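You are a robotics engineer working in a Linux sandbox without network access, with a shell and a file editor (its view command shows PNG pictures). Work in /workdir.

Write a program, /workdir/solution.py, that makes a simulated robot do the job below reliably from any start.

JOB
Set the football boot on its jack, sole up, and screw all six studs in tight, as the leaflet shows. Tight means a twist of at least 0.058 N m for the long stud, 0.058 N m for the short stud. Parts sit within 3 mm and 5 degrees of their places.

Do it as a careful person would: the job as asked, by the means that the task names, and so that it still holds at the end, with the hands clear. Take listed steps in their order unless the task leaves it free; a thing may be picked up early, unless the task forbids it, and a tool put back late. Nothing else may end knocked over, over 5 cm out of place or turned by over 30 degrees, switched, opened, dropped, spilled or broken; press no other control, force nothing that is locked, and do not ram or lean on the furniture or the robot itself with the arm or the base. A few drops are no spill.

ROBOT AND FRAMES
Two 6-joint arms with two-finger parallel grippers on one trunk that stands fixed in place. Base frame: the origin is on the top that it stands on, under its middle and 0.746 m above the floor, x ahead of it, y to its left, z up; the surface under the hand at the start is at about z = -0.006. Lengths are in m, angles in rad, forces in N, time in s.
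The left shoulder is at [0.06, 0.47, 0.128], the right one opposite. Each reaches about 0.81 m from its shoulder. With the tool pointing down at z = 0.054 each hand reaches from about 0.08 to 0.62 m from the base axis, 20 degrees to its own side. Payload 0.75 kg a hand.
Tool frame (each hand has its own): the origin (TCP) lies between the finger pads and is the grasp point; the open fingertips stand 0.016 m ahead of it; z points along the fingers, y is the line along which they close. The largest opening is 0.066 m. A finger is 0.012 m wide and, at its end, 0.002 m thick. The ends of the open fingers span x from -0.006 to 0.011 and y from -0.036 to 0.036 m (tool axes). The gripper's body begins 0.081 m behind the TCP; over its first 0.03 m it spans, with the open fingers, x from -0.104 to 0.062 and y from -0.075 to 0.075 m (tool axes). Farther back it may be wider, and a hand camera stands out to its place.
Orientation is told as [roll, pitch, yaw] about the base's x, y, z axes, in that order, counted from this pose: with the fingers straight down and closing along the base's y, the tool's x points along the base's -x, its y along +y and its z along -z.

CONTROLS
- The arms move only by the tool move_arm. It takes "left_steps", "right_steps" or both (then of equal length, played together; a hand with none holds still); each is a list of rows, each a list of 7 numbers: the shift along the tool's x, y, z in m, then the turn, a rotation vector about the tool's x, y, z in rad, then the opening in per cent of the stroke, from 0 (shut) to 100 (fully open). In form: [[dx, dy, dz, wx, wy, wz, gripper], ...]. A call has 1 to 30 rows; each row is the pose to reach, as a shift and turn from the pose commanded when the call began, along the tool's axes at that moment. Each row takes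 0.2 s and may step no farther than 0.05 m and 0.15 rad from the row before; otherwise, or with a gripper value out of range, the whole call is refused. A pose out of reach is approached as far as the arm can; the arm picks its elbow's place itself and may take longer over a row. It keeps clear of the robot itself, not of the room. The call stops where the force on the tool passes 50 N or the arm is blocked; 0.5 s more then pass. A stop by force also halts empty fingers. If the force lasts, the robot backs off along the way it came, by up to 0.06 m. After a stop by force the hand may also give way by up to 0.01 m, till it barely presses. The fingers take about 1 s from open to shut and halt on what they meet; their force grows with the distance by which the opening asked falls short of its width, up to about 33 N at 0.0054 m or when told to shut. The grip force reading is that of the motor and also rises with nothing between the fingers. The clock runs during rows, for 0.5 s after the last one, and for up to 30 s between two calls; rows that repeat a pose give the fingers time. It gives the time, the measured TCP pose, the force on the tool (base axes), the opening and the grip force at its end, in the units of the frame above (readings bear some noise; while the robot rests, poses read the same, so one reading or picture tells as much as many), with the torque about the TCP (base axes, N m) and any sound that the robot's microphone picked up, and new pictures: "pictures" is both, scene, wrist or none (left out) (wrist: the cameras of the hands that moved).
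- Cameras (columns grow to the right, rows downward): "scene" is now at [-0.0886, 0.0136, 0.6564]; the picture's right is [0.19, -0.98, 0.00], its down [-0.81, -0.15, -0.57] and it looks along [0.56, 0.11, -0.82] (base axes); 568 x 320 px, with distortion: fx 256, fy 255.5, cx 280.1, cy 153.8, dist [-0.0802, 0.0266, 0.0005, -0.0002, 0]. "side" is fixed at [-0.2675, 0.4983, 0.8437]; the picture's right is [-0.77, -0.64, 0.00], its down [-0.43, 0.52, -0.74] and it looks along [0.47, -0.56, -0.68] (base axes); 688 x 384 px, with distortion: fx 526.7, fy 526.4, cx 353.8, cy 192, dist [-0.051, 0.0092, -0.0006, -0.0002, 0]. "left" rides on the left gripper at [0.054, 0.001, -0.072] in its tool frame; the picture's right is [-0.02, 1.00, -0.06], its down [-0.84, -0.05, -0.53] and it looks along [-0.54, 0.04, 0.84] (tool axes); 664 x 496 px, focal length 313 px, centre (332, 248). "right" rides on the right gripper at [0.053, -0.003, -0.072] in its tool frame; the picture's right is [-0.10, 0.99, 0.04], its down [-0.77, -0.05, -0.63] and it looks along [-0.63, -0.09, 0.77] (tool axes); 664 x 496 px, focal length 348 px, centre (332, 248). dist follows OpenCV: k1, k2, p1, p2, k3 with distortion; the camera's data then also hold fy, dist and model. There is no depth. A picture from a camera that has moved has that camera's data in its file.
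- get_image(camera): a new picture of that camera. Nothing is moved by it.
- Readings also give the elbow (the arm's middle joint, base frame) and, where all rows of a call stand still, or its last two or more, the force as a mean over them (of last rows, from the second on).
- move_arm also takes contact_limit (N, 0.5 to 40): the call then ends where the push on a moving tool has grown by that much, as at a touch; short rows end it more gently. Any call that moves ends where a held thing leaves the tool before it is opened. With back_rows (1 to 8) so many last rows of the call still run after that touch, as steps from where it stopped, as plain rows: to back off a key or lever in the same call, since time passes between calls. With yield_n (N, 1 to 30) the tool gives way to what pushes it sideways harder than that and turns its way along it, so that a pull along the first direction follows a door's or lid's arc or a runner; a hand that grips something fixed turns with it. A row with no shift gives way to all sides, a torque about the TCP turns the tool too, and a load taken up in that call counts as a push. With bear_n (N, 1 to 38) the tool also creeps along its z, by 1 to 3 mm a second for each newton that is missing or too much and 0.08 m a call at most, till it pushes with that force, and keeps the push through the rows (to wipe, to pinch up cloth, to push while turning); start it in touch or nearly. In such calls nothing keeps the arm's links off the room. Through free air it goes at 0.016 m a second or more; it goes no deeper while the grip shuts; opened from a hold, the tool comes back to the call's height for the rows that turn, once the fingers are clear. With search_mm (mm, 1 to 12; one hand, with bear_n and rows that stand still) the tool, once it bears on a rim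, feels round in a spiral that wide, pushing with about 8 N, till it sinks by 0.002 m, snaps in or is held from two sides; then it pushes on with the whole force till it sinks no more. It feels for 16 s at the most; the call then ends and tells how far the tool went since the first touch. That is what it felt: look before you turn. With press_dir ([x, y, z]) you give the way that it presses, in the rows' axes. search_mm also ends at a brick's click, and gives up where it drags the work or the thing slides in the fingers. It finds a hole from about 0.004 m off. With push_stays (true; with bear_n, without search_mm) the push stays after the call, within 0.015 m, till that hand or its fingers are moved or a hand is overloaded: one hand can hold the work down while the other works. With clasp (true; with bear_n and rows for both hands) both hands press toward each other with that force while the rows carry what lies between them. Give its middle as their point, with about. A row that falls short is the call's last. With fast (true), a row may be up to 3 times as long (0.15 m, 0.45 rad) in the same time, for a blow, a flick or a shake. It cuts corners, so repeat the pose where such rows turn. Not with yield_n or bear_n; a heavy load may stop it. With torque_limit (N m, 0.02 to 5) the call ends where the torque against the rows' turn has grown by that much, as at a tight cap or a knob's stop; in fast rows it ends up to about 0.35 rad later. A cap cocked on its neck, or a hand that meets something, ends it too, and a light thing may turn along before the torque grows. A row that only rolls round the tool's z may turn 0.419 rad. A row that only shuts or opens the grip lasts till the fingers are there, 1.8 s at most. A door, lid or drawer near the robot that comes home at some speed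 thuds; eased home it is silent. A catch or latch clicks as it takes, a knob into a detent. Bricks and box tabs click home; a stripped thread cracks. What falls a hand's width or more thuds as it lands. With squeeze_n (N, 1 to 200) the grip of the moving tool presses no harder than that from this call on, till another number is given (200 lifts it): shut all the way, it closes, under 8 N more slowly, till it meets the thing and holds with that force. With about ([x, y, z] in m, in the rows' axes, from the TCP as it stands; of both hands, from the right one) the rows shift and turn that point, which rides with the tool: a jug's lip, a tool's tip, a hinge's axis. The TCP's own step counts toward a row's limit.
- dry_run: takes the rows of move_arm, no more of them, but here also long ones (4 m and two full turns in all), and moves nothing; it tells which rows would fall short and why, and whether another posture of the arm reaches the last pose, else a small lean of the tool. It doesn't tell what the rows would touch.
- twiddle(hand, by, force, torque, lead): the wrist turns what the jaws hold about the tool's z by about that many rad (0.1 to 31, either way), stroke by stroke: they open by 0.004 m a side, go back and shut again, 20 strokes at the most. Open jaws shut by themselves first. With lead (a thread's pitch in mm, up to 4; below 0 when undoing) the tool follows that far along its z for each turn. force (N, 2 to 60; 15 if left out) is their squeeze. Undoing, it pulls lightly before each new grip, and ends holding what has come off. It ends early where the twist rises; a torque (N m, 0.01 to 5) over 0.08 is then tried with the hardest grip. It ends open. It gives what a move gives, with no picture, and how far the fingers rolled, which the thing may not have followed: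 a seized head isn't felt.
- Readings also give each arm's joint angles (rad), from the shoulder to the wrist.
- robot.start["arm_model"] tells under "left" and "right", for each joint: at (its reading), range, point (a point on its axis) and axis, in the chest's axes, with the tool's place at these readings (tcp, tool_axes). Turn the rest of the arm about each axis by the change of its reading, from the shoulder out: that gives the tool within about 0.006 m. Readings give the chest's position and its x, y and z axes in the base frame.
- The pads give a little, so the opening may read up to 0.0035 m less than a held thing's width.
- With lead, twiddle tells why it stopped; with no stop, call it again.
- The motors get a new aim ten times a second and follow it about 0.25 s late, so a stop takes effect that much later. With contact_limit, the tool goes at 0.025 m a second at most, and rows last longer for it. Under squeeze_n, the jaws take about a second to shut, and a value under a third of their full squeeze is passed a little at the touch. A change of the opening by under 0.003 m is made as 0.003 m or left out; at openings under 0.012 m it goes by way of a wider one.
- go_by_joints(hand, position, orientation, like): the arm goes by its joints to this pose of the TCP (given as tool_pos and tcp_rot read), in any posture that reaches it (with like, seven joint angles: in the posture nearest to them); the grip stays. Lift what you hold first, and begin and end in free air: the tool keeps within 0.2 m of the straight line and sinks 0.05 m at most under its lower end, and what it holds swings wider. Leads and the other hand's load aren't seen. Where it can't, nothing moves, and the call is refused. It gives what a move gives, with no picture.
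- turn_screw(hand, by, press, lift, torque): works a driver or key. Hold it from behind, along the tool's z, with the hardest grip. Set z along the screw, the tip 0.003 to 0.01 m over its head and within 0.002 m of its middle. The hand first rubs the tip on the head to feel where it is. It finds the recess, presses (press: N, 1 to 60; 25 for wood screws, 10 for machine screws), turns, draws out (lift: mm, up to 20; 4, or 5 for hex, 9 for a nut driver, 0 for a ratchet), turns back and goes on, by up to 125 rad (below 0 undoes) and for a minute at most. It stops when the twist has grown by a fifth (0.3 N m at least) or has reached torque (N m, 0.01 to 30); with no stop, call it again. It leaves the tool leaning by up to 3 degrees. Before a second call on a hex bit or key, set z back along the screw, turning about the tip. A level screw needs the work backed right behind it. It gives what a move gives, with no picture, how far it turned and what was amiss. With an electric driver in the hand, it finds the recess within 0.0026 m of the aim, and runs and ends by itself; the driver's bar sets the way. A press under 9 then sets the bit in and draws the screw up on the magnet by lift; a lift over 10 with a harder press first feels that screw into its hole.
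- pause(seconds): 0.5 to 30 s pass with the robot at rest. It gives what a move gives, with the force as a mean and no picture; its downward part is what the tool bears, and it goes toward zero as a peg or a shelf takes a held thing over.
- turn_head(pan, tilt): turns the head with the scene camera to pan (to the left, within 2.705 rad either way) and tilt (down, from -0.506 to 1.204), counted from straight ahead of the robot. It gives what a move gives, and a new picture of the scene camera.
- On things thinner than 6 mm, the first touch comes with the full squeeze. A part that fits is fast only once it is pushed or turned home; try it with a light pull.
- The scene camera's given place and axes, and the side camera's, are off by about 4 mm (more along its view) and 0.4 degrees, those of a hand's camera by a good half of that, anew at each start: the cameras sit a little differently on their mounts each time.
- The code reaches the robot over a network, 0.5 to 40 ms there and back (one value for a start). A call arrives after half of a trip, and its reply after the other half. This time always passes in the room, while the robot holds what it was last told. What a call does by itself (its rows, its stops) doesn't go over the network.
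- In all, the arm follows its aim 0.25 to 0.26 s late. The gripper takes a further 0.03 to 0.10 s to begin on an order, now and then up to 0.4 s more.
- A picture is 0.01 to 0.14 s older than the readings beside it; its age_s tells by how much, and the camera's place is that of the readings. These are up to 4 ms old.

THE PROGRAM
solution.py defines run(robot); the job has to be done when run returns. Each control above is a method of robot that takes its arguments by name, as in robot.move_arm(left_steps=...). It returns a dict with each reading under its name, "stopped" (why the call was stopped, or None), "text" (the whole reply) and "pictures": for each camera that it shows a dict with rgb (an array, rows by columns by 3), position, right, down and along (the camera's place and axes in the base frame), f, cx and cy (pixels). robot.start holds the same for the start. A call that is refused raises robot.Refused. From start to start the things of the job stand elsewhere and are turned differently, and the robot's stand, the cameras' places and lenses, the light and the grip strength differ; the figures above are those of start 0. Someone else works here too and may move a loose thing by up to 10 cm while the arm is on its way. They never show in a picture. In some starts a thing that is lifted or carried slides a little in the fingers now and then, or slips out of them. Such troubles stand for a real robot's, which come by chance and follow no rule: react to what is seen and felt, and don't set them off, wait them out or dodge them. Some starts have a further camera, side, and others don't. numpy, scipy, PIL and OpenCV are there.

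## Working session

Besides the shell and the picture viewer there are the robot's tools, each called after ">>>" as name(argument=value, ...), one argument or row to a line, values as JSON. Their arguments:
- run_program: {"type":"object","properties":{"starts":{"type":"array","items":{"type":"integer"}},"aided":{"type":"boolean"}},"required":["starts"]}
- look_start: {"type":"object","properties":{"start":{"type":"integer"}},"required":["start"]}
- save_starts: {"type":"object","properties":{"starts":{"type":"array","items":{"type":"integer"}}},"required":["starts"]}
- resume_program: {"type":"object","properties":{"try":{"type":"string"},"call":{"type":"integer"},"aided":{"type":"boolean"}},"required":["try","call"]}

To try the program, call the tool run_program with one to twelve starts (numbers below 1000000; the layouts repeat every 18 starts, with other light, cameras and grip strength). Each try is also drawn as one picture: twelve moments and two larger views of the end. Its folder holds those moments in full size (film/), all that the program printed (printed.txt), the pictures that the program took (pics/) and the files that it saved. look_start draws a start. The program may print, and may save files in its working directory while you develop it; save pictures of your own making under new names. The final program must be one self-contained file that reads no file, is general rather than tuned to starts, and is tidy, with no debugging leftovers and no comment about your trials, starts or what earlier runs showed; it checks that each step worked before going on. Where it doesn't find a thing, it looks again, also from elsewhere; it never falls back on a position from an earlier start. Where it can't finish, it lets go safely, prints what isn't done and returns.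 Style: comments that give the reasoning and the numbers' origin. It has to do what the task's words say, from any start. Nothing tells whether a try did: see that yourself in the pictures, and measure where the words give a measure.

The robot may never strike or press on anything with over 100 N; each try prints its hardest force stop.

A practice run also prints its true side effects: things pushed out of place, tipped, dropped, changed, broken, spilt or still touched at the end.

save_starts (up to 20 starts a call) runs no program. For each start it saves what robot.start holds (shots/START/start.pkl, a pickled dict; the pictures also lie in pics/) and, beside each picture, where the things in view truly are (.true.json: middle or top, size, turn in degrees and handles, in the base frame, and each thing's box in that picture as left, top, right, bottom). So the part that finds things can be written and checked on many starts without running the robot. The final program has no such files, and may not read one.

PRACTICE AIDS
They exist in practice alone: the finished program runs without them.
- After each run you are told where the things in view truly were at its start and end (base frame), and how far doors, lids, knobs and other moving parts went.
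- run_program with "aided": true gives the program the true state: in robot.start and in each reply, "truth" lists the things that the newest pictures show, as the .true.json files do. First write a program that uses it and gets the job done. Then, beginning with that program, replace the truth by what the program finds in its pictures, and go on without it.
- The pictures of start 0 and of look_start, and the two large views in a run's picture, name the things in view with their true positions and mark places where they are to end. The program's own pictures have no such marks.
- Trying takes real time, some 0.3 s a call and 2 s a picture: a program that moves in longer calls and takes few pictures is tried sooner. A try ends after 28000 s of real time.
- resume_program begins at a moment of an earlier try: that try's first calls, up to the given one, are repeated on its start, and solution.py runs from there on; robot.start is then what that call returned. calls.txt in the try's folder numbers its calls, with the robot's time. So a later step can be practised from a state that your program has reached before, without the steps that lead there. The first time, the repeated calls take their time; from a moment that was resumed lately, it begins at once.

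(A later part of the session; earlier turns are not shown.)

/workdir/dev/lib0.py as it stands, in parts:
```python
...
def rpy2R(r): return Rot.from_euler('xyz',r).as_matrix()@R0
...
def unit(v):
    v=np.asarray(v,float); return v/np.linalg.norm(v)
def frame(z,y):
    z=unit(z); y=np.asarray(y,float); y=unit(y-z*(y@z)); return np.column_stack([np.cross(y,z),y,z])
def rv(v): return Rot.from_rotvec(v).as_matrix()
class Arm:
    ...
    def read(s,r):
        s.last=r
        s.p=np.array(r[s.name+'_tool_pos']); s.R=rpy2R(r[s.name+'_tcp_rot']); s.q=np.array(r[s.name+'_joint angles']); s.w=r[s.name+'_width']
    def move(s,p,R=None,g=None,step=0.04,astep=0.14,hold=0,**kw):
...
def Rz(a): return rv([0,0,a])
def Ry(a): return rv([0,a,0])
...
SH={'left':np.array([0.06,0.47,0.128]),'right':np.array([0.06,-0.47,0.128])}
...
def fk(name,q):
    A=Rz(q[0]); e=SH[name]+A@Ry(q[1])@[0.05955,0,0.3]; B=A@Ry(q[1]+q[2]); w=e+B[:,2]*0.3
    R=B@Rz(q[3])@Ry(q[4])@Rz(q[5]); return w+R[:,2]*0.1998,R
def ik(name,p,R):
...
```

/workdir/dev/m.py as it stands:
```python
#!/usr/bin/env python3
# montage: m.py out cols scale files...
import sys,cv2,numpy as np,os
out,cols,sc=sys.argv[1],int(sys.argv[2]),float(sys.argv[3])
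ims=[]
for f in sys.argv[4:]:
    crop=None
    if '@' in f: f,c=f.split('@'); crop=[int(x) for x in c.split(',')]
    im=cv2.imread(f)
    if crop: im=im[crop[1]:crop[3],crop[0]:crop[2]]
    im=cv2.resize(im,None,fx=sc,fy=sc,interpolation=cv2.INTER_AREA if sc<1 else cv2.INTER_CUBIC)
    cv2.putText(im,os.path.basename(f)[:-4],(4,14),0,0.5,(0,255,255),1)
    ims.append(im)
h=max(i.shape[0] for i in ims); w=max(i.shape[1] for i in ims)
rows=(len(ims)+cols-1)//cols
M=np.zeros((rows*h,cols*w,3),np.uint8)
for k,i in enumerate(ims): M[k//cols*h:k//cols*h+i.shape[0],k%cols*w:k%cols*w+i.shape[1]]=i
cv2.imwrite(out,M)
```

>>> run_program(
  starts=[0,18],
  aided=true,
)

```text
start 0: the program ran to its end; ended at 131 s after 124 calls; force stops 0; side effects: none; picture: runs/003_start0/film.png
truly, at the start (base frame, m): football boot middle [0.278, 0.18, 0.034], turned -162.0 degrees; long stud middle [0.246, -0.271, 0.002], turned -180.0 degrees; long stud middle [0.353, -0.266, 0.002], turned 103.0 degrees; short stud middle [0.303, 0.022, 0.011], turned 146.0 degrees; short stud middle [0.208, -0.091, 0.002], turned 4.0 degrees; short stud middle [0.258, -0.304, 0.002], turned -148.0 degrees; short stud middle [0.328, -0.309, 0.002], turned -128.0 degrees; leaflet middle [0.494, -0.037, 0.127], turned -77.0 degrees
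truly, at the end (base frame, m): football boot middle [0.278, 0.18, 0.034], turned -162.0 degrees; long stud middle [0.246, -0.271, 0.002], turned -180.0 degrees; long stud middle [0.353, -0.266, 0.002], turned 103.0 degrees; short stud middle [0.303, 0.022, 0.011], turned 146.0 degrees; short stud middle [0.208, -0.091, 0.002], turned 4.0 degrees; short stud middle [0.258, -0.304, 0.002], turned -148.0 degrees; short stud middle [0.328, -0.309, 0.002], turned -128.0 degrees; leaflet middle [0.494, -0.037, 0.127], turned -77.0 degrees
array([1.74, 0.06, 0.16])) [ 0.991  0.321  0.     1.457  0.112  1.44  -0.302]
left [0.2691 0.07   0.1694] (array([ 2. ,  2.5, -4.2]), array([ 1.09, -0.47,  0.56])) [ 1.262  0.457  0.     1.187 -0.405  1.709 -0.354]
left [ 0.2218 -0.0475  0.1849] (array([  2.1,  -2.3, -17.9]), array([ 2.21, -0.44, -0.52])) [1.058 0.661 0.    0.838 0.604 1.632 1.283]
left [ 0.2203 -0.0135  0.1492] (array([ 3.7,  0.9, -5.7]), array([ 1.43, -0.59,  0.47])) [1.089 0.714 0.    0.819 0.433 1.799 0.86 ]
left [ 0.2313 -0.0558  0.1506] (array([  0.9,  -1.5, -17.9]), array([ 2.18, -0.42, -0.75])) [1.054 0.684 0.    0.906 0.586 1.524 1.375]
left [ 0.1936 -0.0784  0.1399] (array([  1.8,   0.2, -18.2]), array([ 2.1 , -0.32, -0.36])) [1.187 0.515 0.    1.22  0.478 1.103 1.531]
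left [0.2214 0.0819 0.1704] (array([ 4.6, -1.8, -9.9]), array([ 1.64, -0.46,  0.62])) [1.155 0.372 0.    1.267 0.044 1.723 0.173]
left [0.2192 0.0859 0.1673] (array([  2.4,   2.2, -13. ]), array([ 2.71, -0.24, -0.23])) [1.159 0.37  0.    1.285 0.037 1.726 0.162]
left [0.2183 0.0827 0.1796] (array([ 1.5, -1. , -0.7]), array([ 0.5 , -0.94,  0.04])) [1.162 0.347 0.    1.272 0.044 1.721 0.171]
left [ 0.1559 -0.0767  0.1326] (array([  3.5,   4. , -11.2]), array([ 1.39, -0.67, -0.17])) [1.319 0.625 0.    0.984 0.222 1.384 1.382]
left [0.1935 0.0679 0.1333] (array([  1.7,   3.2, -10.4]), array([ 1.56, -0.48,  0.21])) [1.141 0.218 0.    1.625 0.244 1.26  0.33 ]
left [ 0.1689 -0.0451  0.1468] (array([ 3.7,  4.8, -8.7]), array([ 1.51, -0.83,  0.03])) [1.262 0.536 0.    1.093 0.271 1.417 1.061]
left [ 0.1716 -0.0968  0.1542] (array([  4.6,   4.6, -10. ]), array([ 1.46, -0.92, -0.21])) [1.279 0.569 0.    1.047 0.305 1.203 1.681]
left [ 0.1881 -0.0219  0.148 ] (array([  1.2,  -0.6, -16.1]), array([ 1.9 , -0.27,  0.16])) [1.169 0.511 0.    1.15  0.384 1.461 0.86 ]
left [0.2355 0.0192 0.1425] (array([ 3.5,  2.7, -5.9]), array([ 1.28, -0.62,  0.41])) [1.164 0.581 0.    1.012 0.087 1.705 0.255]
left [0.2279 0.0371 0.1965] (array([-1.1,  0.8, -5.2]), array([ 1.23, -0.6 , -0.22])) [1.086 0.648 0.    0.768 0.305 2.044 0.45 ]
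left [0.1998 0.0697 0.1507] (array([  3.2,  -0.2, -11.7]), array([ 1.77, -0.45,  0.26])) [ 1.258  0.342  0.     1.372 -0.051  1.578  0.309]
left [0.2013 0.0706 0.1489] (array([  4.7,   0.7, -13.5]), array([ 2.24, -0.33, -0.34])) [ 1.255  0.347  0.     1.37  -0.052  1.581  0.295]
left [0.1961 0.0679 0.1619] (array([-0.5, -2. , -0.5]), array([ 0.4 , -0.8 ,  0.04])) [ 1.267  0.321  0.     1.365 -0.049  1.581  0.314]

start 18: the program ran to its end; ended at 130 s after 124 calls; force stops 0; side effects: none; picture: runs/003_start18/film.png
truly, at the start (base frame, m): football boot middle [0.278, 0.18, 0.034], turned -162.0 degrees; long stud middle [0.246, -0.271, 0.002], turned -180.0 degrees; long stud middle [0.353, -0.266, 0.002], turned 103.0 degrees; short stud middle [0.303, 0.022, 0.011], turned 146.0 degrees; short stud middle [0.208, -0.091, 0.002], turned 4.0 degrees; short stud middle [0.258, -0.304, 0.002], turned -148.0 degrees; short stud middle [0.328, -0.309, 0.002], turned -128.0 degrees; leaflet middle [0.494, -0.037, 0.127], turned -77.0 degrees
truly, at the end (base frame, m): football boot middle [0.278, 0.18, 0.034], turned -162.0 degrees; long stud middle [0.246, -0.271, 0.002], turned -180.0 degrees; long stud middle [0.353, -0.266, 0.002], turned 103.0 degrees; short stud middle [0.303, 0.022, 0.011], turned 146.0 degrees; short stud middle [0.208, -0.091, 0.002], turned 4.0 degrees; short stud middle [0.258, -0.304, 0.002], turned -148.0 degrees; short stud middle [0.328, -0.309, 0.002], turned -128.0 degrees; leaflet middle [0.494, -0.037, 0.127], turned -77.0 degrees

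left [0.2752 0.0974 0.1398] (array([-1.1, -1.4, -3.8]), array([0.24, 0.27, 0.29])) [ 0.988  0.304  0.     1.464  0.127  1.431 -0.309]
left [0.2663 0.0698 0.1755] (array([-0.8,  2.3,  1.9]), array([-0.52,  0.  ,  0.43])) [ 1.262  0.435  0.     1.196 -0.387  1.696 -0.354]
left [ 0.22   -0.0454  0.1933] (array([ 0.3, -0.2, -9.5]), array([ 1.06,  0.23, -0.41])) [1.052 0.637 0.    0.862 0.623 1.621 1.276]
left [ 0.2186 -0.013   0.1571] (array([2. , 1.4, 2.2]), array([ 0.1 , -0.31,  0.42])) [1.087 0.689 0.    0.84  0.447 1.787 0.853]
left [ 0.2297 -0.0553  0.1591] (array([-0.7, -1. , -9.4]), array([ 0.82,  0.24, -0.44])) [1.051 0.661 0.    0.927 0.609 1.513 1.37 ]
left [ 0.1917 -0.0796  0.1485] (array([-0.1, -1. , -9.6]), array([ 0.93,  0.15, -0.38])) [1.185 0.503 0.    1.22  0.496 1.101 1.525]
left [0.2194 0.0835 0.1753] (array([ 2.6, -0.2, -5. ]), array([0.35, 0.03, 0.4 ])) [1.152 0.349 0.    1.285 0.059 1.71  0.166]
left [0.2177 0.0881 0.1721] (array([ 0.9,  4.4, -8.2]), array([ 1.33,  0.53, -0.26])) [1.152 0.347 0.    1.302 0.058 1.716 0.152]
left [0.2177 0.0845 0.1868] (array([0.9, 0.8, 6.5]), array([-1.18, -0.55,  0.24])) [1.154 0.321 0.    1.286 0.059 1.709 0.162]
left [ 0.1546 -0.0793  0.144 ] (array([2.2, 1.4, 0.2]), array([ 0.01, -0.3 ,  0.05])) [1.318 0.614 0.    0.969 0.234 1.388 1.386]
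left [0.1919 0.0645 0.1393] (array([ 0.1, -0.2, -4.4]), array([ 0.49, -0.04,  0.25])) [1.141 0.213 0.    1.614 0.26  1.264 0.326]
left [ 0.1658 -0.0465  0.1567] (array([0.6, 3.4, 1.2]), array([ 0.22, -0.4 , -0.11])) [1.264 0.52  0.    1.087 0.284 1.417 1.059]
left [ 0.168  -0.0973  0.1652] (array([1. , 4.1, 1. ]), array([ 0.28, -0.37, -0.19])) [1.281 0.552 0.    1.045 0.319 1.204 1.682]
left [ 0.1869 -0.0229  0.1583] (array([-0. , -1.6, -5.8]), array([0.68, 0.25, 0.13])) [1.166 0.499 0.    1.141 0.401 1.468 0.859]
left [0.2332 0.0182 0.1512] (array([1.2, 1.7, 2.8]), array([ 0.05, -0.13,  0.89])) [1.162 0.565 0.    1.011 0.103 1.707 0.262]
left [0.2282 0.0369 0.2036] (array([-0.8,  0.6,  1.9]), array([-0.24, -0.22, -0.35])) [1.08  0.637 0.    0.759 0.319 2.044 0.443]
left [0.1959 0.0683 0.1583] (array([-0.7, -1.6, -4.1]), array([0.47, 0.09, 0.4 ])) [ 1.26   0.326  0.     1.368 -0.035  1.58   0.311]
left [0.1981 0.0704 0.1563] (array([ 1.5,  0.5, -6.1]), array([ 1.01, -0.08, -0.06])) [ 1.257  0.326  0.     1.375 -0.04   1.578  0.302]
left [0.1956 0.0677 0.1686] (array([-1. , -2.2,  6.2]), array([-0.75, -0.57,  0.01])) [ 1.264  0.305  0.     1.361 -0.038  1.581  0.309]
```

```bash
cd /workdir; cat > dev/sfm.py <<'E'
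import sys; sys.path.insert(0,'dev')
from lib0 import *
from scipy.optimize import least_squares
from scipy.sparse import lil_matrix
from scipy import ndimage as ndi
def camR(c): return np.column_stack([c['right'],c['down'],c['along']])
def blobs(rgb):
    f=rgb.astype(np.float32); hsv=cv2.cvtColor(rgb,cv2.COLOR_RGB2HSV)
    r,g,b=f[...,0],f[...,1],f[...,2]
    wood=((r>g*1.08)&(r>b*1.3)&(r<g*1.75)&(r>70)).astype(np.uint8)
    wood=cv2.morphologyEx(wood,cv2.MORPH_OPEN,np.ones((5,5),np.uint8))
    n,lab,st,_=cv2.connectedComponentsWithStats(wood); holes=[]
    if n>1:
        m=ndi.binary_fill_holes(lab==1+np.argmax(st[1:,4])); m=ndi.binary_erosion(m,iterations=2)
        bg=cv2.medianBlur(rgb[...,0].copy(),31).astype(np.float32); d=1-r/np.maximum(bg,1)
        n,lab,st,ce=cv2.connectedComponentsWithStats(((d>0.25)&m).astype(np.uint8))
        for i in range(1,n):
            if 5<st[i,4]<250 and max(st[i,2:4])<22:
                mm=ndi.binary_dilation(lab==i,iterations=1)
                if (mm&~m).any(): continue
                w=np.clip(d,0,0.45)*mm; y,x=ndi.center_of_mass(w); holes.append((x+.5,y+.5))
    o=((r>g*1.45)&(b<r*0.3)&(r>90)).astype(np.uint8); o=cv2.morphologyEx(o,cv2.MORPH_CLOSE,np.ones((3,3),np.uint8))
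    n,lab,st,ce=cv2.connectedComponentsWithStats(o)
    ors=[ce[i]+.5 for i in range(1,n) if st[i,4]>80 and st[i,4]>0.65*st[i,2]*st[i,3] and st[i,0]>0 and st[i,1]>0 and st[i,0]+st[i,2]<664 and .7<st[i,2]/st[i,3]<1.4]
    return np.array(holes).reshape(-1,2),np.array(ors).reshape(-1,2)
def proj(c,p,R,X):
    v=(X-p)@R; return np.stack([c['cx']+c['f']*v[...,0]/v[...,2],c['cy']+c['f']*v[...,1]/v[...,2]],-1)
def ray(c,R,uv):
    uv=np.asarray(uv); v=np.stack([(uv[...,0]-c['cx'])/c['f'],(uv[...,1]-c['cy'])/c['f'],np.ones(uv.shape[:-1])],-1)@R.T; return v/np.linalg.norm(v,axis=-1,keepdims=True)
if __name__=='__main__':
    import matplotlib; matplotlib.use('Agg')
E
python3 - <<'E'
import sys; sys.path.insert(0,'dev')
from sfm import *
M=np.full((700,1400,3),255,np.uint8)
for j,s in enumerate((0,18)):
    log=pickle.load(open(f'runs/003_start{s}/log.pkl','rb'))
    def px(X): return int(700*j+(0.06-X[1])*1700),int((0.5-X[0])*1700)
    for n,r,c,cp,cR in log:
        h,o=blobs(c['rgb'])
        for pts,z in((h,0.008),(o,0.003)):
            for uv in pts:
                d=ray(c,camR(c),uv); X=c['position']+d*(z-c['position'][2])/d[2]
                cv2.circle(M,px(X),2,(255,0,0) if n=='left' else (0,0,255),-1)
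    for t in r['truth']:
        cv2.drawMarker(M,px(t['centre']),(0,160,0),cv2.MARKER_CROSS,17,1)
cv2.imwrite('dev/v.png',M)
try:
    import matplotlib; print('mpl')
except Exception as e: print(e)
E
```

```text
No module named 'matplotlib'
```

View /workdir/dev/v.png

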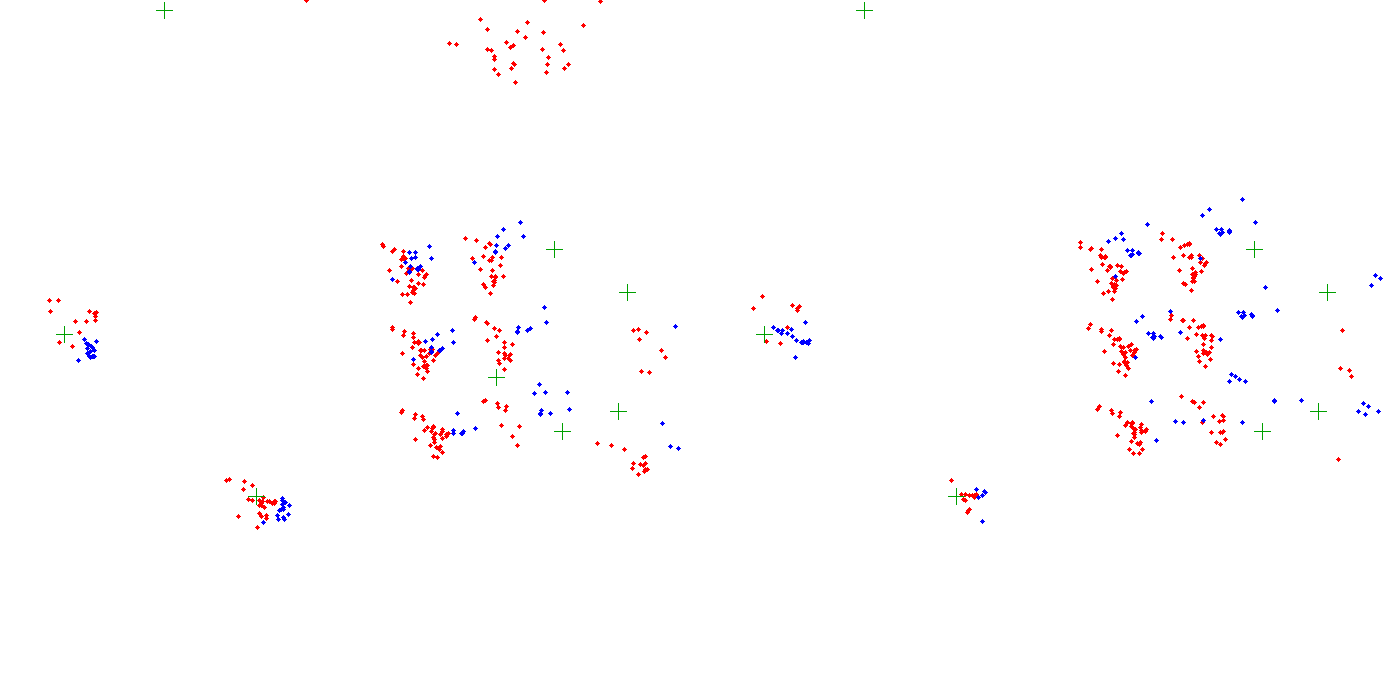

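```bash
cd /workdir; cat > dev/fit1.py <<'E'
import sys; sys.path.insert(0,'dev')
from sfm import *
np.set_printoptions(precision=2,suppress=True,linewidth=170)
H0=np.array([[0.5-y/1700,0.06-x/1700,0.008] for x,y in[(405,268),(485,260),(415,350),(497,342),(428,432),(508,422)]])
S0=np.array([[0.303,0.022,0.011],[0.208,-0.091,0.002],[0.258,-0.304,0.002],[0.328,-0.309,0.002]])
X0=np.vstack([H0,S0])
def load(s,run='003'):
    log=pickle.load(open(f'runs/{run}_start{s}/log.pkl','rb')); V=[]
    for n,r,c,cp,cR in log:
        h,o=blobs(c['rgb']); Rc=camR(c); best=None
        P=proj(c,c['position'],Rc,X0)
        for uv,ids in [(u,range(6)) for u in h]+[(u,range(6,10)) for u in o]:
            for i in ids:
                if np.linalg.norm(P[i]-uv)>50: continue
                a=ray(c,Rc,uv); b=unit(X0[i]-c['position']); R2=rv(np.cross(a,b))@Rc; P2=proj(c,c['position'],R2,X0); m=[]; sc=0
                for pts,idd in((h,range(6)),(o,range(6,10))):
                    for k in idd:
                        if len(pts):
                            d=np.linalg.norm(pts-P2[k],axis=1); th=10 if k<6 else 22
                            if d.min()<th: m.append((k,pts[d.argmin()])); sc+=1.5-d.min()/th
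                if best is None or sc>best[0]: best=(sc,m)
        if best and len(best[1])>=5:
            Rt=rpy2R(r[n+'_tcp_rot']); p=np.array(r[n+'_tool_pos'])
            V.append(dict(n=n,c={k:v for k,v in c.items() if k!='rgb'},rgb=c['rgb'],ids=np.array([k for k,_ in best[1]]),uv=np.array([u for _,u in best[1]]),p=p,R=Rt,q=ik(n,p,Rt),qc=ik(n,cp,cR),t=Rt.T@(c['position']-p),Rm=Rt.T@Rc,F=r[n+'_mean force'],T=r[n+'_wrist_torque']))
    return V
def chain(name,q):
    A=Rz(q[0]); e=SH[name]+A@Ry(q[1])@[0.05955,0,0.3]; B=A@Ry(q[1]+q[2]); w=e+B[:,2]*0.3; C=B@Rz(q[3]); R=C@Ry(q[4])@Rz(q[5])
    return np.array([SH[name],SH[name],e,w,w,w]),np.array([A[:,2],A[:,1],A[:,1],B[:,2],C[:,1],R[:,2]]),w+R[:,2]*0.1998,R
def grav(name,q):
    P,A,p,R=chain(name,q); e,w=P[2],P[3]
    ms=[(0.79,P[1]+(e-P[1])*0.68,1),(0.32,e+(w-e)*0.35,2),(0.41,e+(w-e)*0.84,3),(0.115,w+R[:,2]*0.047,4),(0.75,w+R@[-0.012,0,0.09],5)]
    return np.array([sum(A[j]@np.cross(c-P[j],[0,0,-9.81*m]) for m,c,k in ms if k>=j) for j in range(6)])
def fit(V,use,verbose=True):
    sizes=dict(off=6,comp=6,lash=6,fol=6,eye=6,base=6,f=1)
    pri=dict(off=[.05]*6,comp=[.03]*6,lash=[.02]*6,fol=[1]*6,eye=[.003]*3+[.005]*3,base=[.01]*3+[.03]*3,f=[.02])
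    if 'eyebig' in use: pri['eye']=[.02]*3+[.1]*3; use=[u for u in use if u!='eyebig']+['eye']
    sig=np.concatenate([pri[u] for u in use]); n=len(sig)
    for v in V: v['g']=grav(v['n'],v['q'])
    def unpack(x):
        d={u:np.zeros(k) for u,k in sizes.items()}; i=0
        for u in use: d[u]=x[i:i+sizes[u]]; i+=sizes[u]
        return d
    def res(x,out=False):
        X=X0+x[2*n:].reshape(-1,3); r=[]; D={'left':unpack(x[:n]),'right':unpack(x[n:2*n])}; E=[]
        for v in V:
            d=D[v['n']]; q=v['q']+d['off']+d['comp']*v['g']+d['lash']*np.tanh(v['g']/0.03)+d['fol']*(v['q']-v['qc'])
            p,R=fk(v['n'],q); Rb=rv(d['base'][3:]); p=SH[v['n']]+Rb@(p-SH[v['n']])+d['base'][:3]; R=Rb@R
            c=dict(v['c']); c['f']*=1+d['f'][0]
            r.append((proj(c,p+R@(v['t']+d['eye'][:3]),R@rv(d['eye'][3:])@v['Rm'],X[v['ids']])-v['uv'])*np.where(v['ids']<6,1,.4)[:,None])
            E.append(np.r_[(p-v['p'])*1e3,np.degrees(Rot.from_matrix(R@v['R'].T).as_rotvec())])
        if out: return r,D,X,np.array(E)
        return np.concatenate([np.concatenate(r).ravel(),x[:n]/sig,x[n:2*n]/sig,x[2*n+18:]/0.0015])
    s=least_squares(res,np.zeros(2*n+30),loss='soft_l1',x_scale=np.r_[sig,sig,[.01]*30],max_nfev=25)
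    r,D,X,E=res(s.x,True)
    print(use,[ (a,round(float(np.sqrt(np.mean(np.concatenate([q for q,v in zip(r,V) if v['n']==a])**2))),2)) for a in('left','right')])
    if verbose:
        for a in D: print('   ',a,*[(u,D[a][u]*1e3) for u in use])
    return r,D,X,E
if __name__=='__main__':
  for s in (0,18):
    V=load(s); print(s,len(V))
    for use in (['off','eye'],['eyebig'],['off','comp','eye'],['off','comp','eyebig'],['off','comp','lash','fol','eye']): r,D,X,E=fit(V,use)
    print(X[:6].ravel()*1e3); print(E[::8])
E
python3 dev/fit1.py
```

```text
0 41
['off', 'eye'] [('left', 0.31), ('right', 0.19)]
    left ('off', array([ -3.39,  -3.91,   5.29,  30.02,  25.72, -37.96])) ('eye', array([-1.83,  0.92, -3.5 ,  3.04,  5.61, -0.44]))
    right ('off', array([ 29.68,   1.07,   9.67, -64.67, -23.52, -95.62])) ('eye', array([ 0.63,  0.53, -0.79, -4.05, -0.36, -0.52]))
['eye'] [('left', 2.4), ('right', 3.67)]
    left ('eye', array([  4.14,  -6.74,  -7.03, -15.98,  43.02, -53.49]))
    right ('eye', array([   8.13,  -16.41,   11.26,    8.93,  -56.11, -155.59]))
['off', 'comp', 'eye'] [('left', 0.22), ('right', 0.18)]
    left ('off', array([ -0.44,  17.78,  -5.86,  30.48,  35.63, -31.64])) ('comp', array([-0.  , -1.45, -1.46, -0.61, 10.59, -4.08])) ('eye', array([-1.84,  1.61, -2.51,  1.57,  0.82, -0.49]))
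    right ('off', array([ 23.39,   8.64,  13.87, -64.58, -23.09, -96.03])) ('comp', array([ 0.  , -0.56, -1.9 , -3.92, -1.68,  9.73])) ('eye', array([ 0.77,  0.53, -1.41, -3.6 , -0.51, -0.53]))
['off', 'comp', 'eye'] [('left', 0.21), ('right', 0.18)]
    left ('off', array([-1.03, 15.34, -3.51, 30.6 , 32.96, -5.57])) ('comp', array([-0.  , -1.18, -1.39, -5.29, 10.06, -5.  ])) ('eye', array([ -2.34,   1.43,  -4.67,   3.98,   5.45, -25.47]))
    right ('off', array([ 23.2 ,   9.75,  14.84, -64.69, -22.26, -18.42])) ('comp', array([ 0.  , -0.51, -2.36, -5.24, -2.31,  9.75])) ('eye', array([  0.5 ,  -3.85,  -1.99,  -5.19,  -0.04, -77.9 ]))
['off', 'comp', 'lash', 'fol', 'eye'] [('left', 0.2), ('right', 0.17)]
    left ('off', array([  0.39,  13.15,  -5.46,  29.28,  36.64, -31.53])) ('comp', array([ 0.  , -1.24, -1.26, -3.14, 11.56, -0.47])) ('lash', array([-0.  ,  2.05, -0.87,  0.67,  0.02, -0.72])) ('fol', array([ -8.88,  14.54,  -2.17,  51.68, -18.19,  -3.29])) ('eye', array([-1.66,  1.59, -2.57,  1.28,  0.59, -0.48]))
    right ('off', array([ 23.07,   9.57,  10.6 , -63.98, -22.68, -96.52])) ('comp', array([ 0.  , -0.79, -1.97, -6.78, -1.08, -0.3 ])) ('lash', array([-0.  ,  1.51,  1.66,  0.37, -0.16,  1.06])) ('fol', array([15.01, 15.96, 14.8 , 63.61,  4.69, 27.01])) ('eye', array([ 0.94,  0.49, -1.47, -3.32, -0.65, -0.52]))
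[ 356.25 -163.53    7.61  368.21 -211.12    7.42  308.83 -175.44    7.9   320.78 -222.92    7.78  261.35 -187.35    8.17  273.33 -234.83    8.01]
[[ 4.07 -1.8  -8.72  0.26 -4.07  6.8 ]
 [ 5.17  1.83 -4.61  0.07 -1.95  7.46]
 [ 3.35 -0.48 -8.62  0.65 -3.8   6.77]
 [ 1.7  -0.73 -9.61  1.16 -2.39  5.88]
 [ 3.93  6.41  1.51  2.55 -1.23  1.6 ]
 [ 4.49  5.99  1.62  2.22 -1.35  1.76]]
18 43
['off', 'eye'] [('left', 8.36), ('right', 0.19)]
    left ('off', array([ -4.19,  -1.76,   4.04,  28.97,  25.25, -36.04])) ('eye', array([ 3.51, -0.34, -0.18,  0.45, 10.99, -0.25]))
    right ('off', array([ 31.51,  -0.11,  11.1 , -64.15, -22.37, -95.08])) ('eye', array([ 3.97,  0.95, -3.32, -5.91,  1.86, -0.51]))
['eye'] [('left', 8.75), ('right', 3.12)]
    left ('eye', array([  6.  ,  -6.31,  -2.26, -31.07,  50.38, -37.64]))
    right ('eye', array([  14.92,  -20.42,   12.59,  -10.94,  -66.82, -160.41]))
['off', 'comp', 'eye'] [('left', 8.36), ('right', 0.18)]
    left ('off', array([ -1.48,  33.01,  -8.3 ,  30.16,  36.51, -30.68])) ('comp', array([ -0.  ,  -2.16,  -1.95, -10.68,  -0.31,  -2.44])) ('eye', array([ 4.54,  0.08, -0.58, -0.33,  1.28, -0.28]))
    right ('off', array([ 25.57,   7.65,   4.96, -63.62, -24.59, -95.86])) ('comp', array([ 0.  , -0.85,  1.47, -0.4 , -2.47,  3.31])) ('eye', array([ 3.98,  1.12, -2.81, -4.58,  1.27, -0.52]))
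['off', 'comp', 'eye'] [('left', 8.32), ('right', 0.18)]
    left ('off', array([-1.3 , 38.34, -4.3 , 30.93, 37.41, -9.75])) ('comp', array([  0.  ,  -2.29,  -3.57, -17.32,  -3.85,  -3.62])) ('eye', array([  6.14,  -1.68,  -4.  ,  -1.16,   2.04, -21.86]))
    right ('off', array([ 25.67,   9.  ,   8.57, -64.12, -23.73, -19.83])) ('comp', array([-0.  , -0.79,  0.22, -2.06, -2.42,  2.95])) ('eye', array([  4.99,  -2.9 ,  -4.01,  -6.29,   2.1 , -75.73]))
['off', 'comp', 'lash', 'fol', 'eye'] [('left', 7.1), ('right', 0.18)]
    left ('off', array([  2.15, -13.03,  -7.59,  25.44,  58.28, -24.95])) ('comp', array([  -0.  ,    2.22,    0.36, -225.49,  146.86,   -0.38])) ('lash', array([  0.  ,  -2.03,  -1.2 ,  35.66, -18.38,  -0.15])) ('fol', array([-1896.8 ,   606.33,  -543.66,  -378.35,  -855.65,  -597.31])) ('eye', array([-3.48, -1.76,  1.08,  2.39, -3.18,  0.04]))
    right ('off', array([ 21.97,   7.53,   5.89, -63.37, -24.  , -94.88])) ('comp', array([-0.  , -1.11,  0.54, -1.77, -0.  , -0.08])) ('lash', array([-0.  ,  1.19,  0.94,  0.1 , -0.37,  1.42])) ('fol', array([-12.8 ,  12.29,  -5.62,  -1.45,   4.74,  21.24])) ('eye', array([ 4.05,  1.19, -3.02, -5.09,  1.95, -0.53]))
[ 356.54 -164.45    7.27  368.09 -212.03    6.91  309.03 -176.03    7.46  320.64 -223.53    7.09  261.5  -187.56    7.88  273.22 -235.13    7.19]
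[[ 3.85 -2.61 -8.43  0.32 -4.04  6.62]
 [ 5.08  0.97 -3.96  0.19 -1.92  7.3 ]
 [ 3.26 -1.35 -7.89  0.72 -3.8   6.6 ]
 [ 2.19 -2.03 -7.2  -0.46 -5.25  7.04]
 [ 3.5  -2.23 -6.69 -0.63 -4.98  7.21]
 [ 2.41 12.21  4.98  3.63 -0.18  0.98]]
```

```bash
cd /workdir
cat > dev/e3.py <<'E'
def run(robot):
    import os
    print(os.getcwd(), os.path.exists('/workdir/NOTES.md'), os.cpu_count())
    L=Arm(robot,'left'); R=Arm(robot,'right')
    OFF={'left':np.array([-3.39,-3.91,5.29,30.02,25.72,-37.96])/1e3,'right':np.array([29.68,1.07,9.67,-64.67,-23.52,-95.62])/1e3}
    log=[]; fr=[]
    def snap(a):
        r=robot.get_image(camera=a.name); log.append((a.name,{k:v for k,v in a.last.items() if k!='pictures'},r['pictures'][a.name],a.cp,a.cR))
    def go(a,p,Rm,**k):
        return a.move(*fk(a.name,ik(a.name,p,Rm)-OFF[a.name]),**k)
    go(R,[0.28,-0.1,0.16],rpy2R([0,0,0.8]),hold=2)
    q=ik('right',R.cp,R.cR)
    for d in [1]*12+[-1]*18+[1]*18:
        q=q+d*0.002; R.move(*fk('right',q),hold=1); fr.append((q,ik('right',R.p,R.R)))
    for t in (1,3,10):
        R.read(robot.pause(seconds=t)); fr.append((q,ik('right',R.p,R.R)))
    go(R,[0.27,-0.28,0.16],rpy2R([0,0,0.5]))
    def view(a,tgt,Rm,d,dirn=[-0.72,0,0.69]):
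        cam=np.array(tgt)-Rm@unit(dirn)*d; go(a,cam-Rm@[0.054,0,-0.072],Rm,hold=2); snap(a)
    for yaw,pit in((0,0.5),(0.8,0.5),(1.57,0.5),(1.57,0),(2.6,0),(0,-0.2),(-1.2,0),(-1.2,0.5)):
        view(R,[0.252,-0.287,0.002],rpy2R([0,pit,yaw]),0.135 if pit>0 else 0.16)
    go(R,[0.27,-0.28,0.16],rpy2R([0,0,0.5]))
    for g in (100,60,30,15,0):
        R.move(R.cp,g=g,hold=3); snap(R)
    go(R,[0.25,-0.03,0.25],frame([0,0.3,-1],[0,1,0]),hold=2)
    go(L,[0.25,0.10,0.25],frame([0,-0.6,-1],[1,0,0]),hold=2); snap(L)
    go(R,[0.25,-0.03,0.25],frame([0,0.3,-1],[-1,0,0]),g=25,hold=2)
    L.move(L.cp,hold=1); snap(L)
    go(R,[0.27,-0.28,0.2],rpy2R([0,0,0.5]),g=100)
    view(L,[0.27,0.03,0.04],rpy2R([0,0.5,-1.3]),0.17)
    view(L,[0.27,0.0,0.04],rpy2R([0,-0.2,0.2]),0.2,[-0.6,0,0.8])
    go(L,[0.2,0.15,0.2],rpy2R([0,0,0]))
    view(L,[0.278,0.18,0.04],rpy2R([0,0.6,0.3]),0.22)
    view(L,[0.278,0.18,0.04],rpy2R([0,0.6,-1.25]),0.22)
    view(L,[0.278,0.18,0.04],rpy2R([0,-0.9,-1.25]),0.22,[-0.3,0,0.95])
    go(L,[0.2,0.35,0.2],rpy2R([0,0,0]))
    view(R,[0.29,-0.08,0.04],rpy2R([0,-0.5,1.8]),0.22,[-0.3,0,0.95])
    view(R,[0.29,-0.03,0.04],rpy2R([0,-0.5,0.7]),0.22,[-0.3,0,0.95])
    pickle.dump(log,open('log.pkl','wb')); pickle.dump(fr,open('fr.pkl','wb'))
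E
sed -i 's/dirn=\[-0.72,0,0.69\]/dirn=[-0.3,0,0.95]/; s/0.135 if pit>0 else 0.16/0.13/; s/((0,0.5),(0.8,0.5),(1.57,0.5),(1.57,0),(2.6,0),(0,-0.2),(-1.2,0),(-1.2,0.5))/((0,0.3),(0.8,0.3),(1.57,0.3),(1.57,-0.5),(2.6,-0.2),(0,-0.5),(-1.2,-0.2),(-1.2,0.3))/; s/0.2,\[-0.6,0,0.8\]/0.17/' dev/e3.py
cat dev/lib0.py dev/e3.py > solution.py
```

```text
(no output)
```

>>> run_program(
  starts=[0],
  aided=true,
)

```text
start 0: the program crashed; ended at 107 s after 87 calls; force stops 0; side effects: none; picture: runs/004_start0/film.png
truly, at the start (base frame, m): football boot middle [0.278, 0.18, 0.034], turned -162.0 degrees; long stud middle [0.246, -0.271, 0.002], turned -180.0 degrees; long stud middle [0.353, -0.266, 0.002], turned 103.0 degrees; short stud middle [0.303, 0.022, 0.011], turned 146.0 degrees; short stud middle [0.208, -0.091, 0.002], turned 4.0 degrees; short stud middle [0.258, -0.304, 0.002], turned -148.0 degrees; short stud middle [0.328, -0.309, 0.002], turned -128.0 degrees; leaflet middle [0.494, -0.037, 0.127], turned -77.0 degrees
truly, at the end (base frame, m): football boot middle [0.278, 0.18, 0.034], turned -162.0 degrees; long stud middle [0.166, -0.313, 0.002], turned -163.0 degrees; long stud middle [0.353, -0.266, 0.002], turned 103.0 degrees; short stud middle [0.303, 0.022, 0.011], turned 146.0 degrees; short stud middle [0.208, -0.091, 0.002], turned 4.0 degrees; short stud middle [0.258, -0.304, 0.002], turned -148.0 degrees; short stud middle [0.328, -0.309, 0.002], turned -128.0 degrees; leaflet middle [0.494, -0.037, 0.127], turned -77.0 degrees
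/workdir/runs/004_start0 True 2
Traceback (most recent call last):
  File "solution.py", line 81, in run
    view(L,[0.27,0.03,0.04],rpy2R([0,0.5,-1.3]),0.17)
    ~~~~^^^^^^^^^^^^^^^^^^^^^^^^^^^^^^^^^^^^^^^^^^^^^
  File "solution.py", line 70, in view
    cam=np.array(tgt)-Rm@unit(dirn)*d; go(a,cam-Rm@[0.054,0,-0.072],Rm,hold=2); snap(a)
                                       ~~^^^^^^^^^^^^^^^^^^^^^^^^^^^^^^^^^^^^^
  File "solution.py", line 61, in go
    return a.move(*fk(a.name,ik(a.name,p,Rm)-OFF[a.name]),**k)
                             ~~~~~~~~~~~~~~~^~~~~~~~~~~~
TypeError: unsupported operand type(s) for -: 'NoneType' and 'float'
```

```bash
cd /workdir; python3 - <<'E'
s=open('dev/e3.py').read()
s=s.replace("        return a.move(*fk","        p=np.array(p)\n        while ik(a.name,p,Rm) is None or ik(a.name,p,Rm)[2]<0.5: p[:2]+=0.01*unit(SH[a.name][:2]-p[:2])\n        return a.move(*fk")
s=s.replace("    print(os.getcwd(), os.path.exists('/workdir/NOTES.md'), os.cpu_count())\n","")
open('dev/e3.py','w').write(s)
E
cat dev/lib0.py dev/e3.py > solution.py
```

```text
(no output)
```

>>> run_program(
  starts=[0],
  aided=true,
)

```text
start 0: the program ran to its end; ended at 131 s after 103 calls; force stops 0; side effects: none; picture: runs/005_start0/film.png
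truly, at the start (base frame, m): football boot middle [0.278, 0.18, 0.034], turned -162.0 degrees; long stud middle [0.246, -0.271, 0.002], turned -180.0 degrees; long stud middle [0.353, -0.266, 0.002], turned 103.0 degrees; short stud middle [0.303, 0.022, 0.011], turned 146.0 degrees; short stud middle [0.208, -0.091, 0.002], turned 4.0 degrees; short stud middle [0.258, -0.304, 0.002], turned -148.0 degrees; short stud middle [0.328, -0.309, 0.002], turned -128.0 degrees; leaflet middle [0.494, -0.037, 0.127], turned -77.0 degrees
truly, at the end (base frame, m): football boot middle [0.278, 0.18, 0.034], turned -162.0 degrees; long stud middle [0.246, -0.271, 0.002], turned -180.0 degrees; long stud middle [0.353, -0.266, 0.002], turned 103.0 degrees; short stud middle [0.303, 0.022, 0.011], turned 146.0 degrees; short stud middle [0.208, -0.091, 0.002], turned 4.0 degrees; short stud middle [0.258, -0.304, 0.002], turned -148.0 degrees; short stud middle [0.328, -0.309, 0.002], turned -128.0 degrees; leaflet middle [0.498, -0.16, 0.127], turned -69.0 degrees
```

```bash
cd /workdir; python3 - <<'E'
import pickle,numpy as np
np.set_printoptions(precision=1,suppress=True,linewidth=200)
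fr=pickle.load(open('runs/005_start0/fr.pkl','rb'))
q0=fr[0][0]
print(np.array([(c-q0)[0]*1e3 for c,m in fr]).round().astype(int))
for j in range(6): print(j,' '.join('%.1f'%((m-q0)[j]*1e3) for c,m in fr))
E
ls runs/005_start0/pics/*.png | xargs -n1 basename | tr '\n' ' '; F=$(ls runs/005_start0/pics/*_right.png | sed -n 2,9p | sed 's/$/@200,200,500,460/'); dev/m.py dev/v.png 4 1.5 $F
```

```text
[  0   2   4   6   8  10  12  14  16  18  20  22  20  18  16  14  12  10   8   6   4   2   0  -2  -4  -6  -8 -10 -12 -14 -12 -10  -8  -6  -4  -2   0   2   4   6   8  10  12  14  16  18  20  22  22
  22  22]
0 -5.8 0.7 -0.2 2.9 5.1 6.3 10.0 9.9 15.6 16.4 16.7 19.4 19.4 19.5 19.3 19.5 19.0 15.4 15.7 13.7 11.8 8.6 5.9 4.7 2.7 0.3 -0.4 -2.4 -4.5 -5.3 -5.5 -5.6 -5.6 -4.9 -5.2 -5.2 -2.8 -1.0 3.2 2.9 5.9 5.6 8.9 9.9 12.5 13.0 17.4 19.4 19.4 19.4 19.4
1 -3.0 -0.1 2.5 6.3 6.2 11.4 11.7 11.8 17.5 22.7 22.7 23.8 23.8 22.8 23.4 23.5 23.5 23.7 23.1 23.5 23.6 23.6 22.9 17.1 17.2 15.4 13.8 14.4 10.3 7.9 5.8 6.1 6.1 5.2 6.1 5.4 5.8 5.9 5.7 5.7 6.2 5.2 10.9 16.6 15.5 15.7 22.5 24.0 24.0 24.0 24.0
2 9.0 8.4 8.8 10.1 9.9 9.1 8.4 12.5 12.3 13.5 13.3 13.8 13.8 14.1 13.2 13.9 13.7 14.3 13.9 9.9 9.2 8.5 7.0 6.2 -2.1 -3.5 -0.7 -5.4 -3.8 -7.7 -5.6 -6.6 -5.8 -4.6 -6.0 -3.3 -4.3 -1.1 6.7 9.5 8.7 9.4 10.0 8.7 14.2 15.2 14.5 16.6 16.6 16.6 16.8
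3 -12.8 -13.5 -12.2 -8.2 -8.1 -5.0 -4.8 0.7 -0.5 2.6 4.7 7.4 7.4 6.9 7.5 -0.0 1.7 0.5 -5.4 -5.5 -6.1 -6.3 -5.9 -11.7 -12.7 -14.6 -20.0 -21.1 -20.5 -25.7 -25.4 -22.9 -19.0 -20.6 -16.4 -14.5 -12.5 -12.7 -12.9 -8.0 -7.9 -2.3 -3.7 0.8 -0.5 3.1 3.6 8.1 8.1 8.1 8.1
4 -5.3 2.1 2.9 9.0 9.2 13.2 13.5 11.2 22.0 29.3 23.4 26.2 26.2 19.6 18.6 12.1 16.9 13.5 7.0 10.7 4.1 5.0 4.2 -1.9 3.5 -4.2 -5.7 -4.3 -6.2 -8.8 -14.1 -9.0 -11.1 -9.9 -3.3 -6.0 3.4 2.2 -0.1 5.0 5.1 8.5 15.4 23.1 15.0 17.7 26.3 28.4 28.4 28.4 28.1
5 0.5 4.3 3.3 4.1 6.3 7.3 9.9 16.2 20.1 20.8 20.7 21.2 21.2 21.1 20.9 21.4 21.0 19.3 20.0 18.3 18.2 15.0 5.4 3.7 4.2 1.7 1.6 -0.2 -0.4 -0.6 -1.0 -1.3 -1.8 -0.9 -1.4 -1.7 -0.1 0.6 2.6 1.9 3.9 8.2 11.8 12.6 12.8 13.1 17.5 19.2 19.2 19.2 19.1
000_left.png 000_right.png 000_scene.png 000_side.png 065_right.png 068_right.png 070_right.png 072_right.png 075_right.png 077_right.png 080_right.png 082_right.png 086_right.png 088_right.png 090_right.png 092_right.png 095_right.png 099_left.png 102_left.png 106_left.png 109_left.png 112_left.png 115_left.png 117_left.png 121_right.png 123_right.png 
```

View /workdir/dev/v.png

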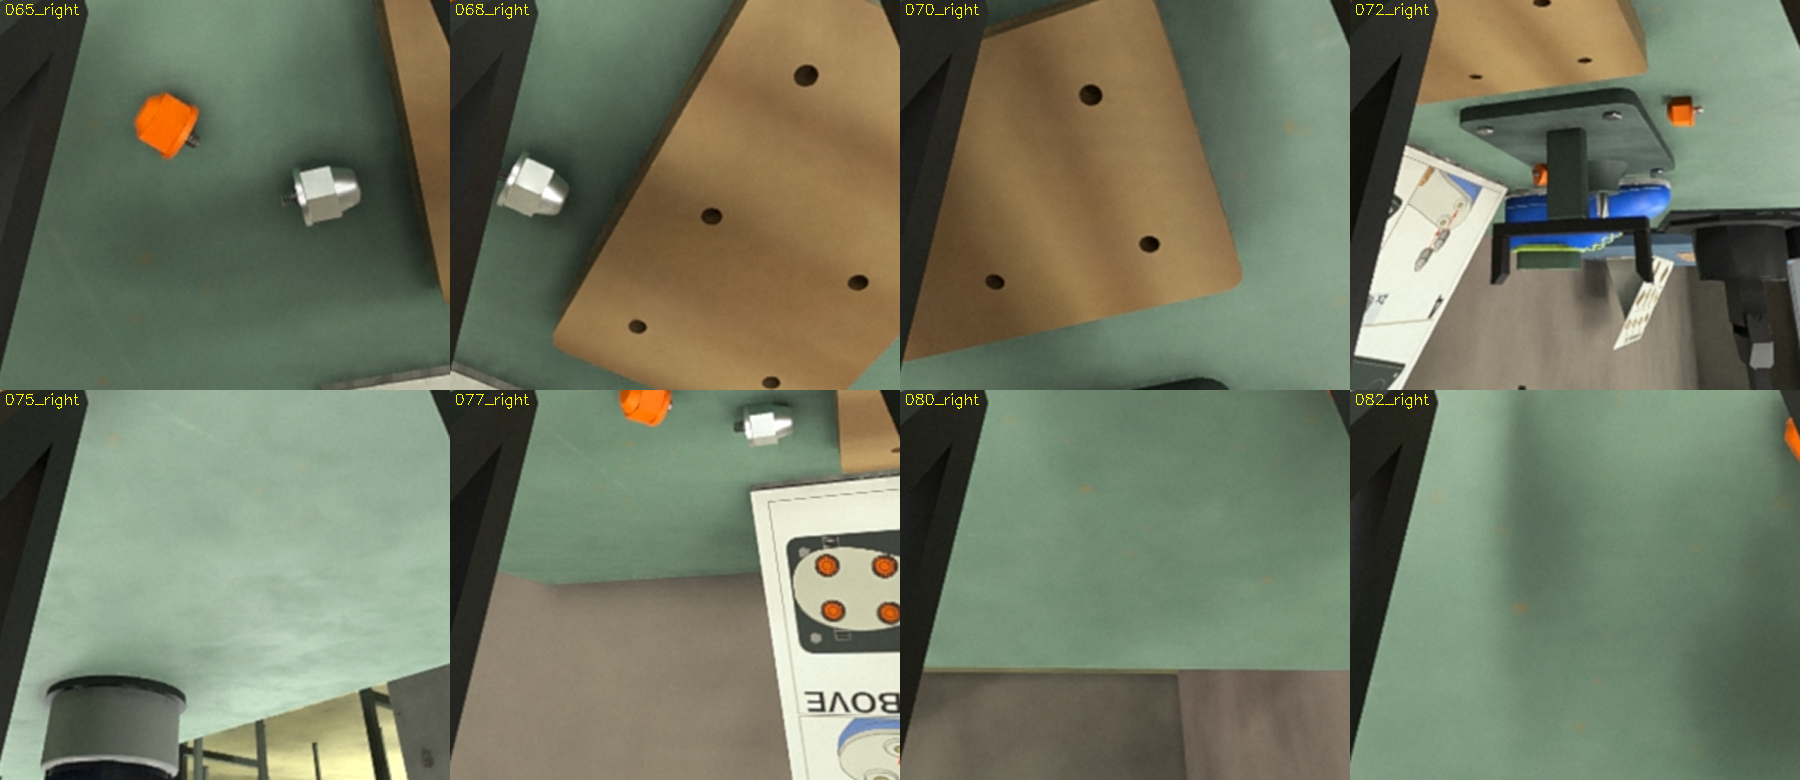

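```bash
cd /workdir; P=runs/005_start0/pics; dev/m.py dev/v.png 3 0.9 $P/099_left.png $P/102_left.png $P/106_left.png $P/109_left.png $P/112_left.png $P/115_left.png $P/117_left.png $P/121_right.png $P/123_right.png; F=$(ls runs/005_start0/pics/*_right.png | sed -n 2,9p | sed 's/$/@260,30,460,190/'); dev/m.py dev/v2.png 4 2.2 $F
```

```text
(no output)
```

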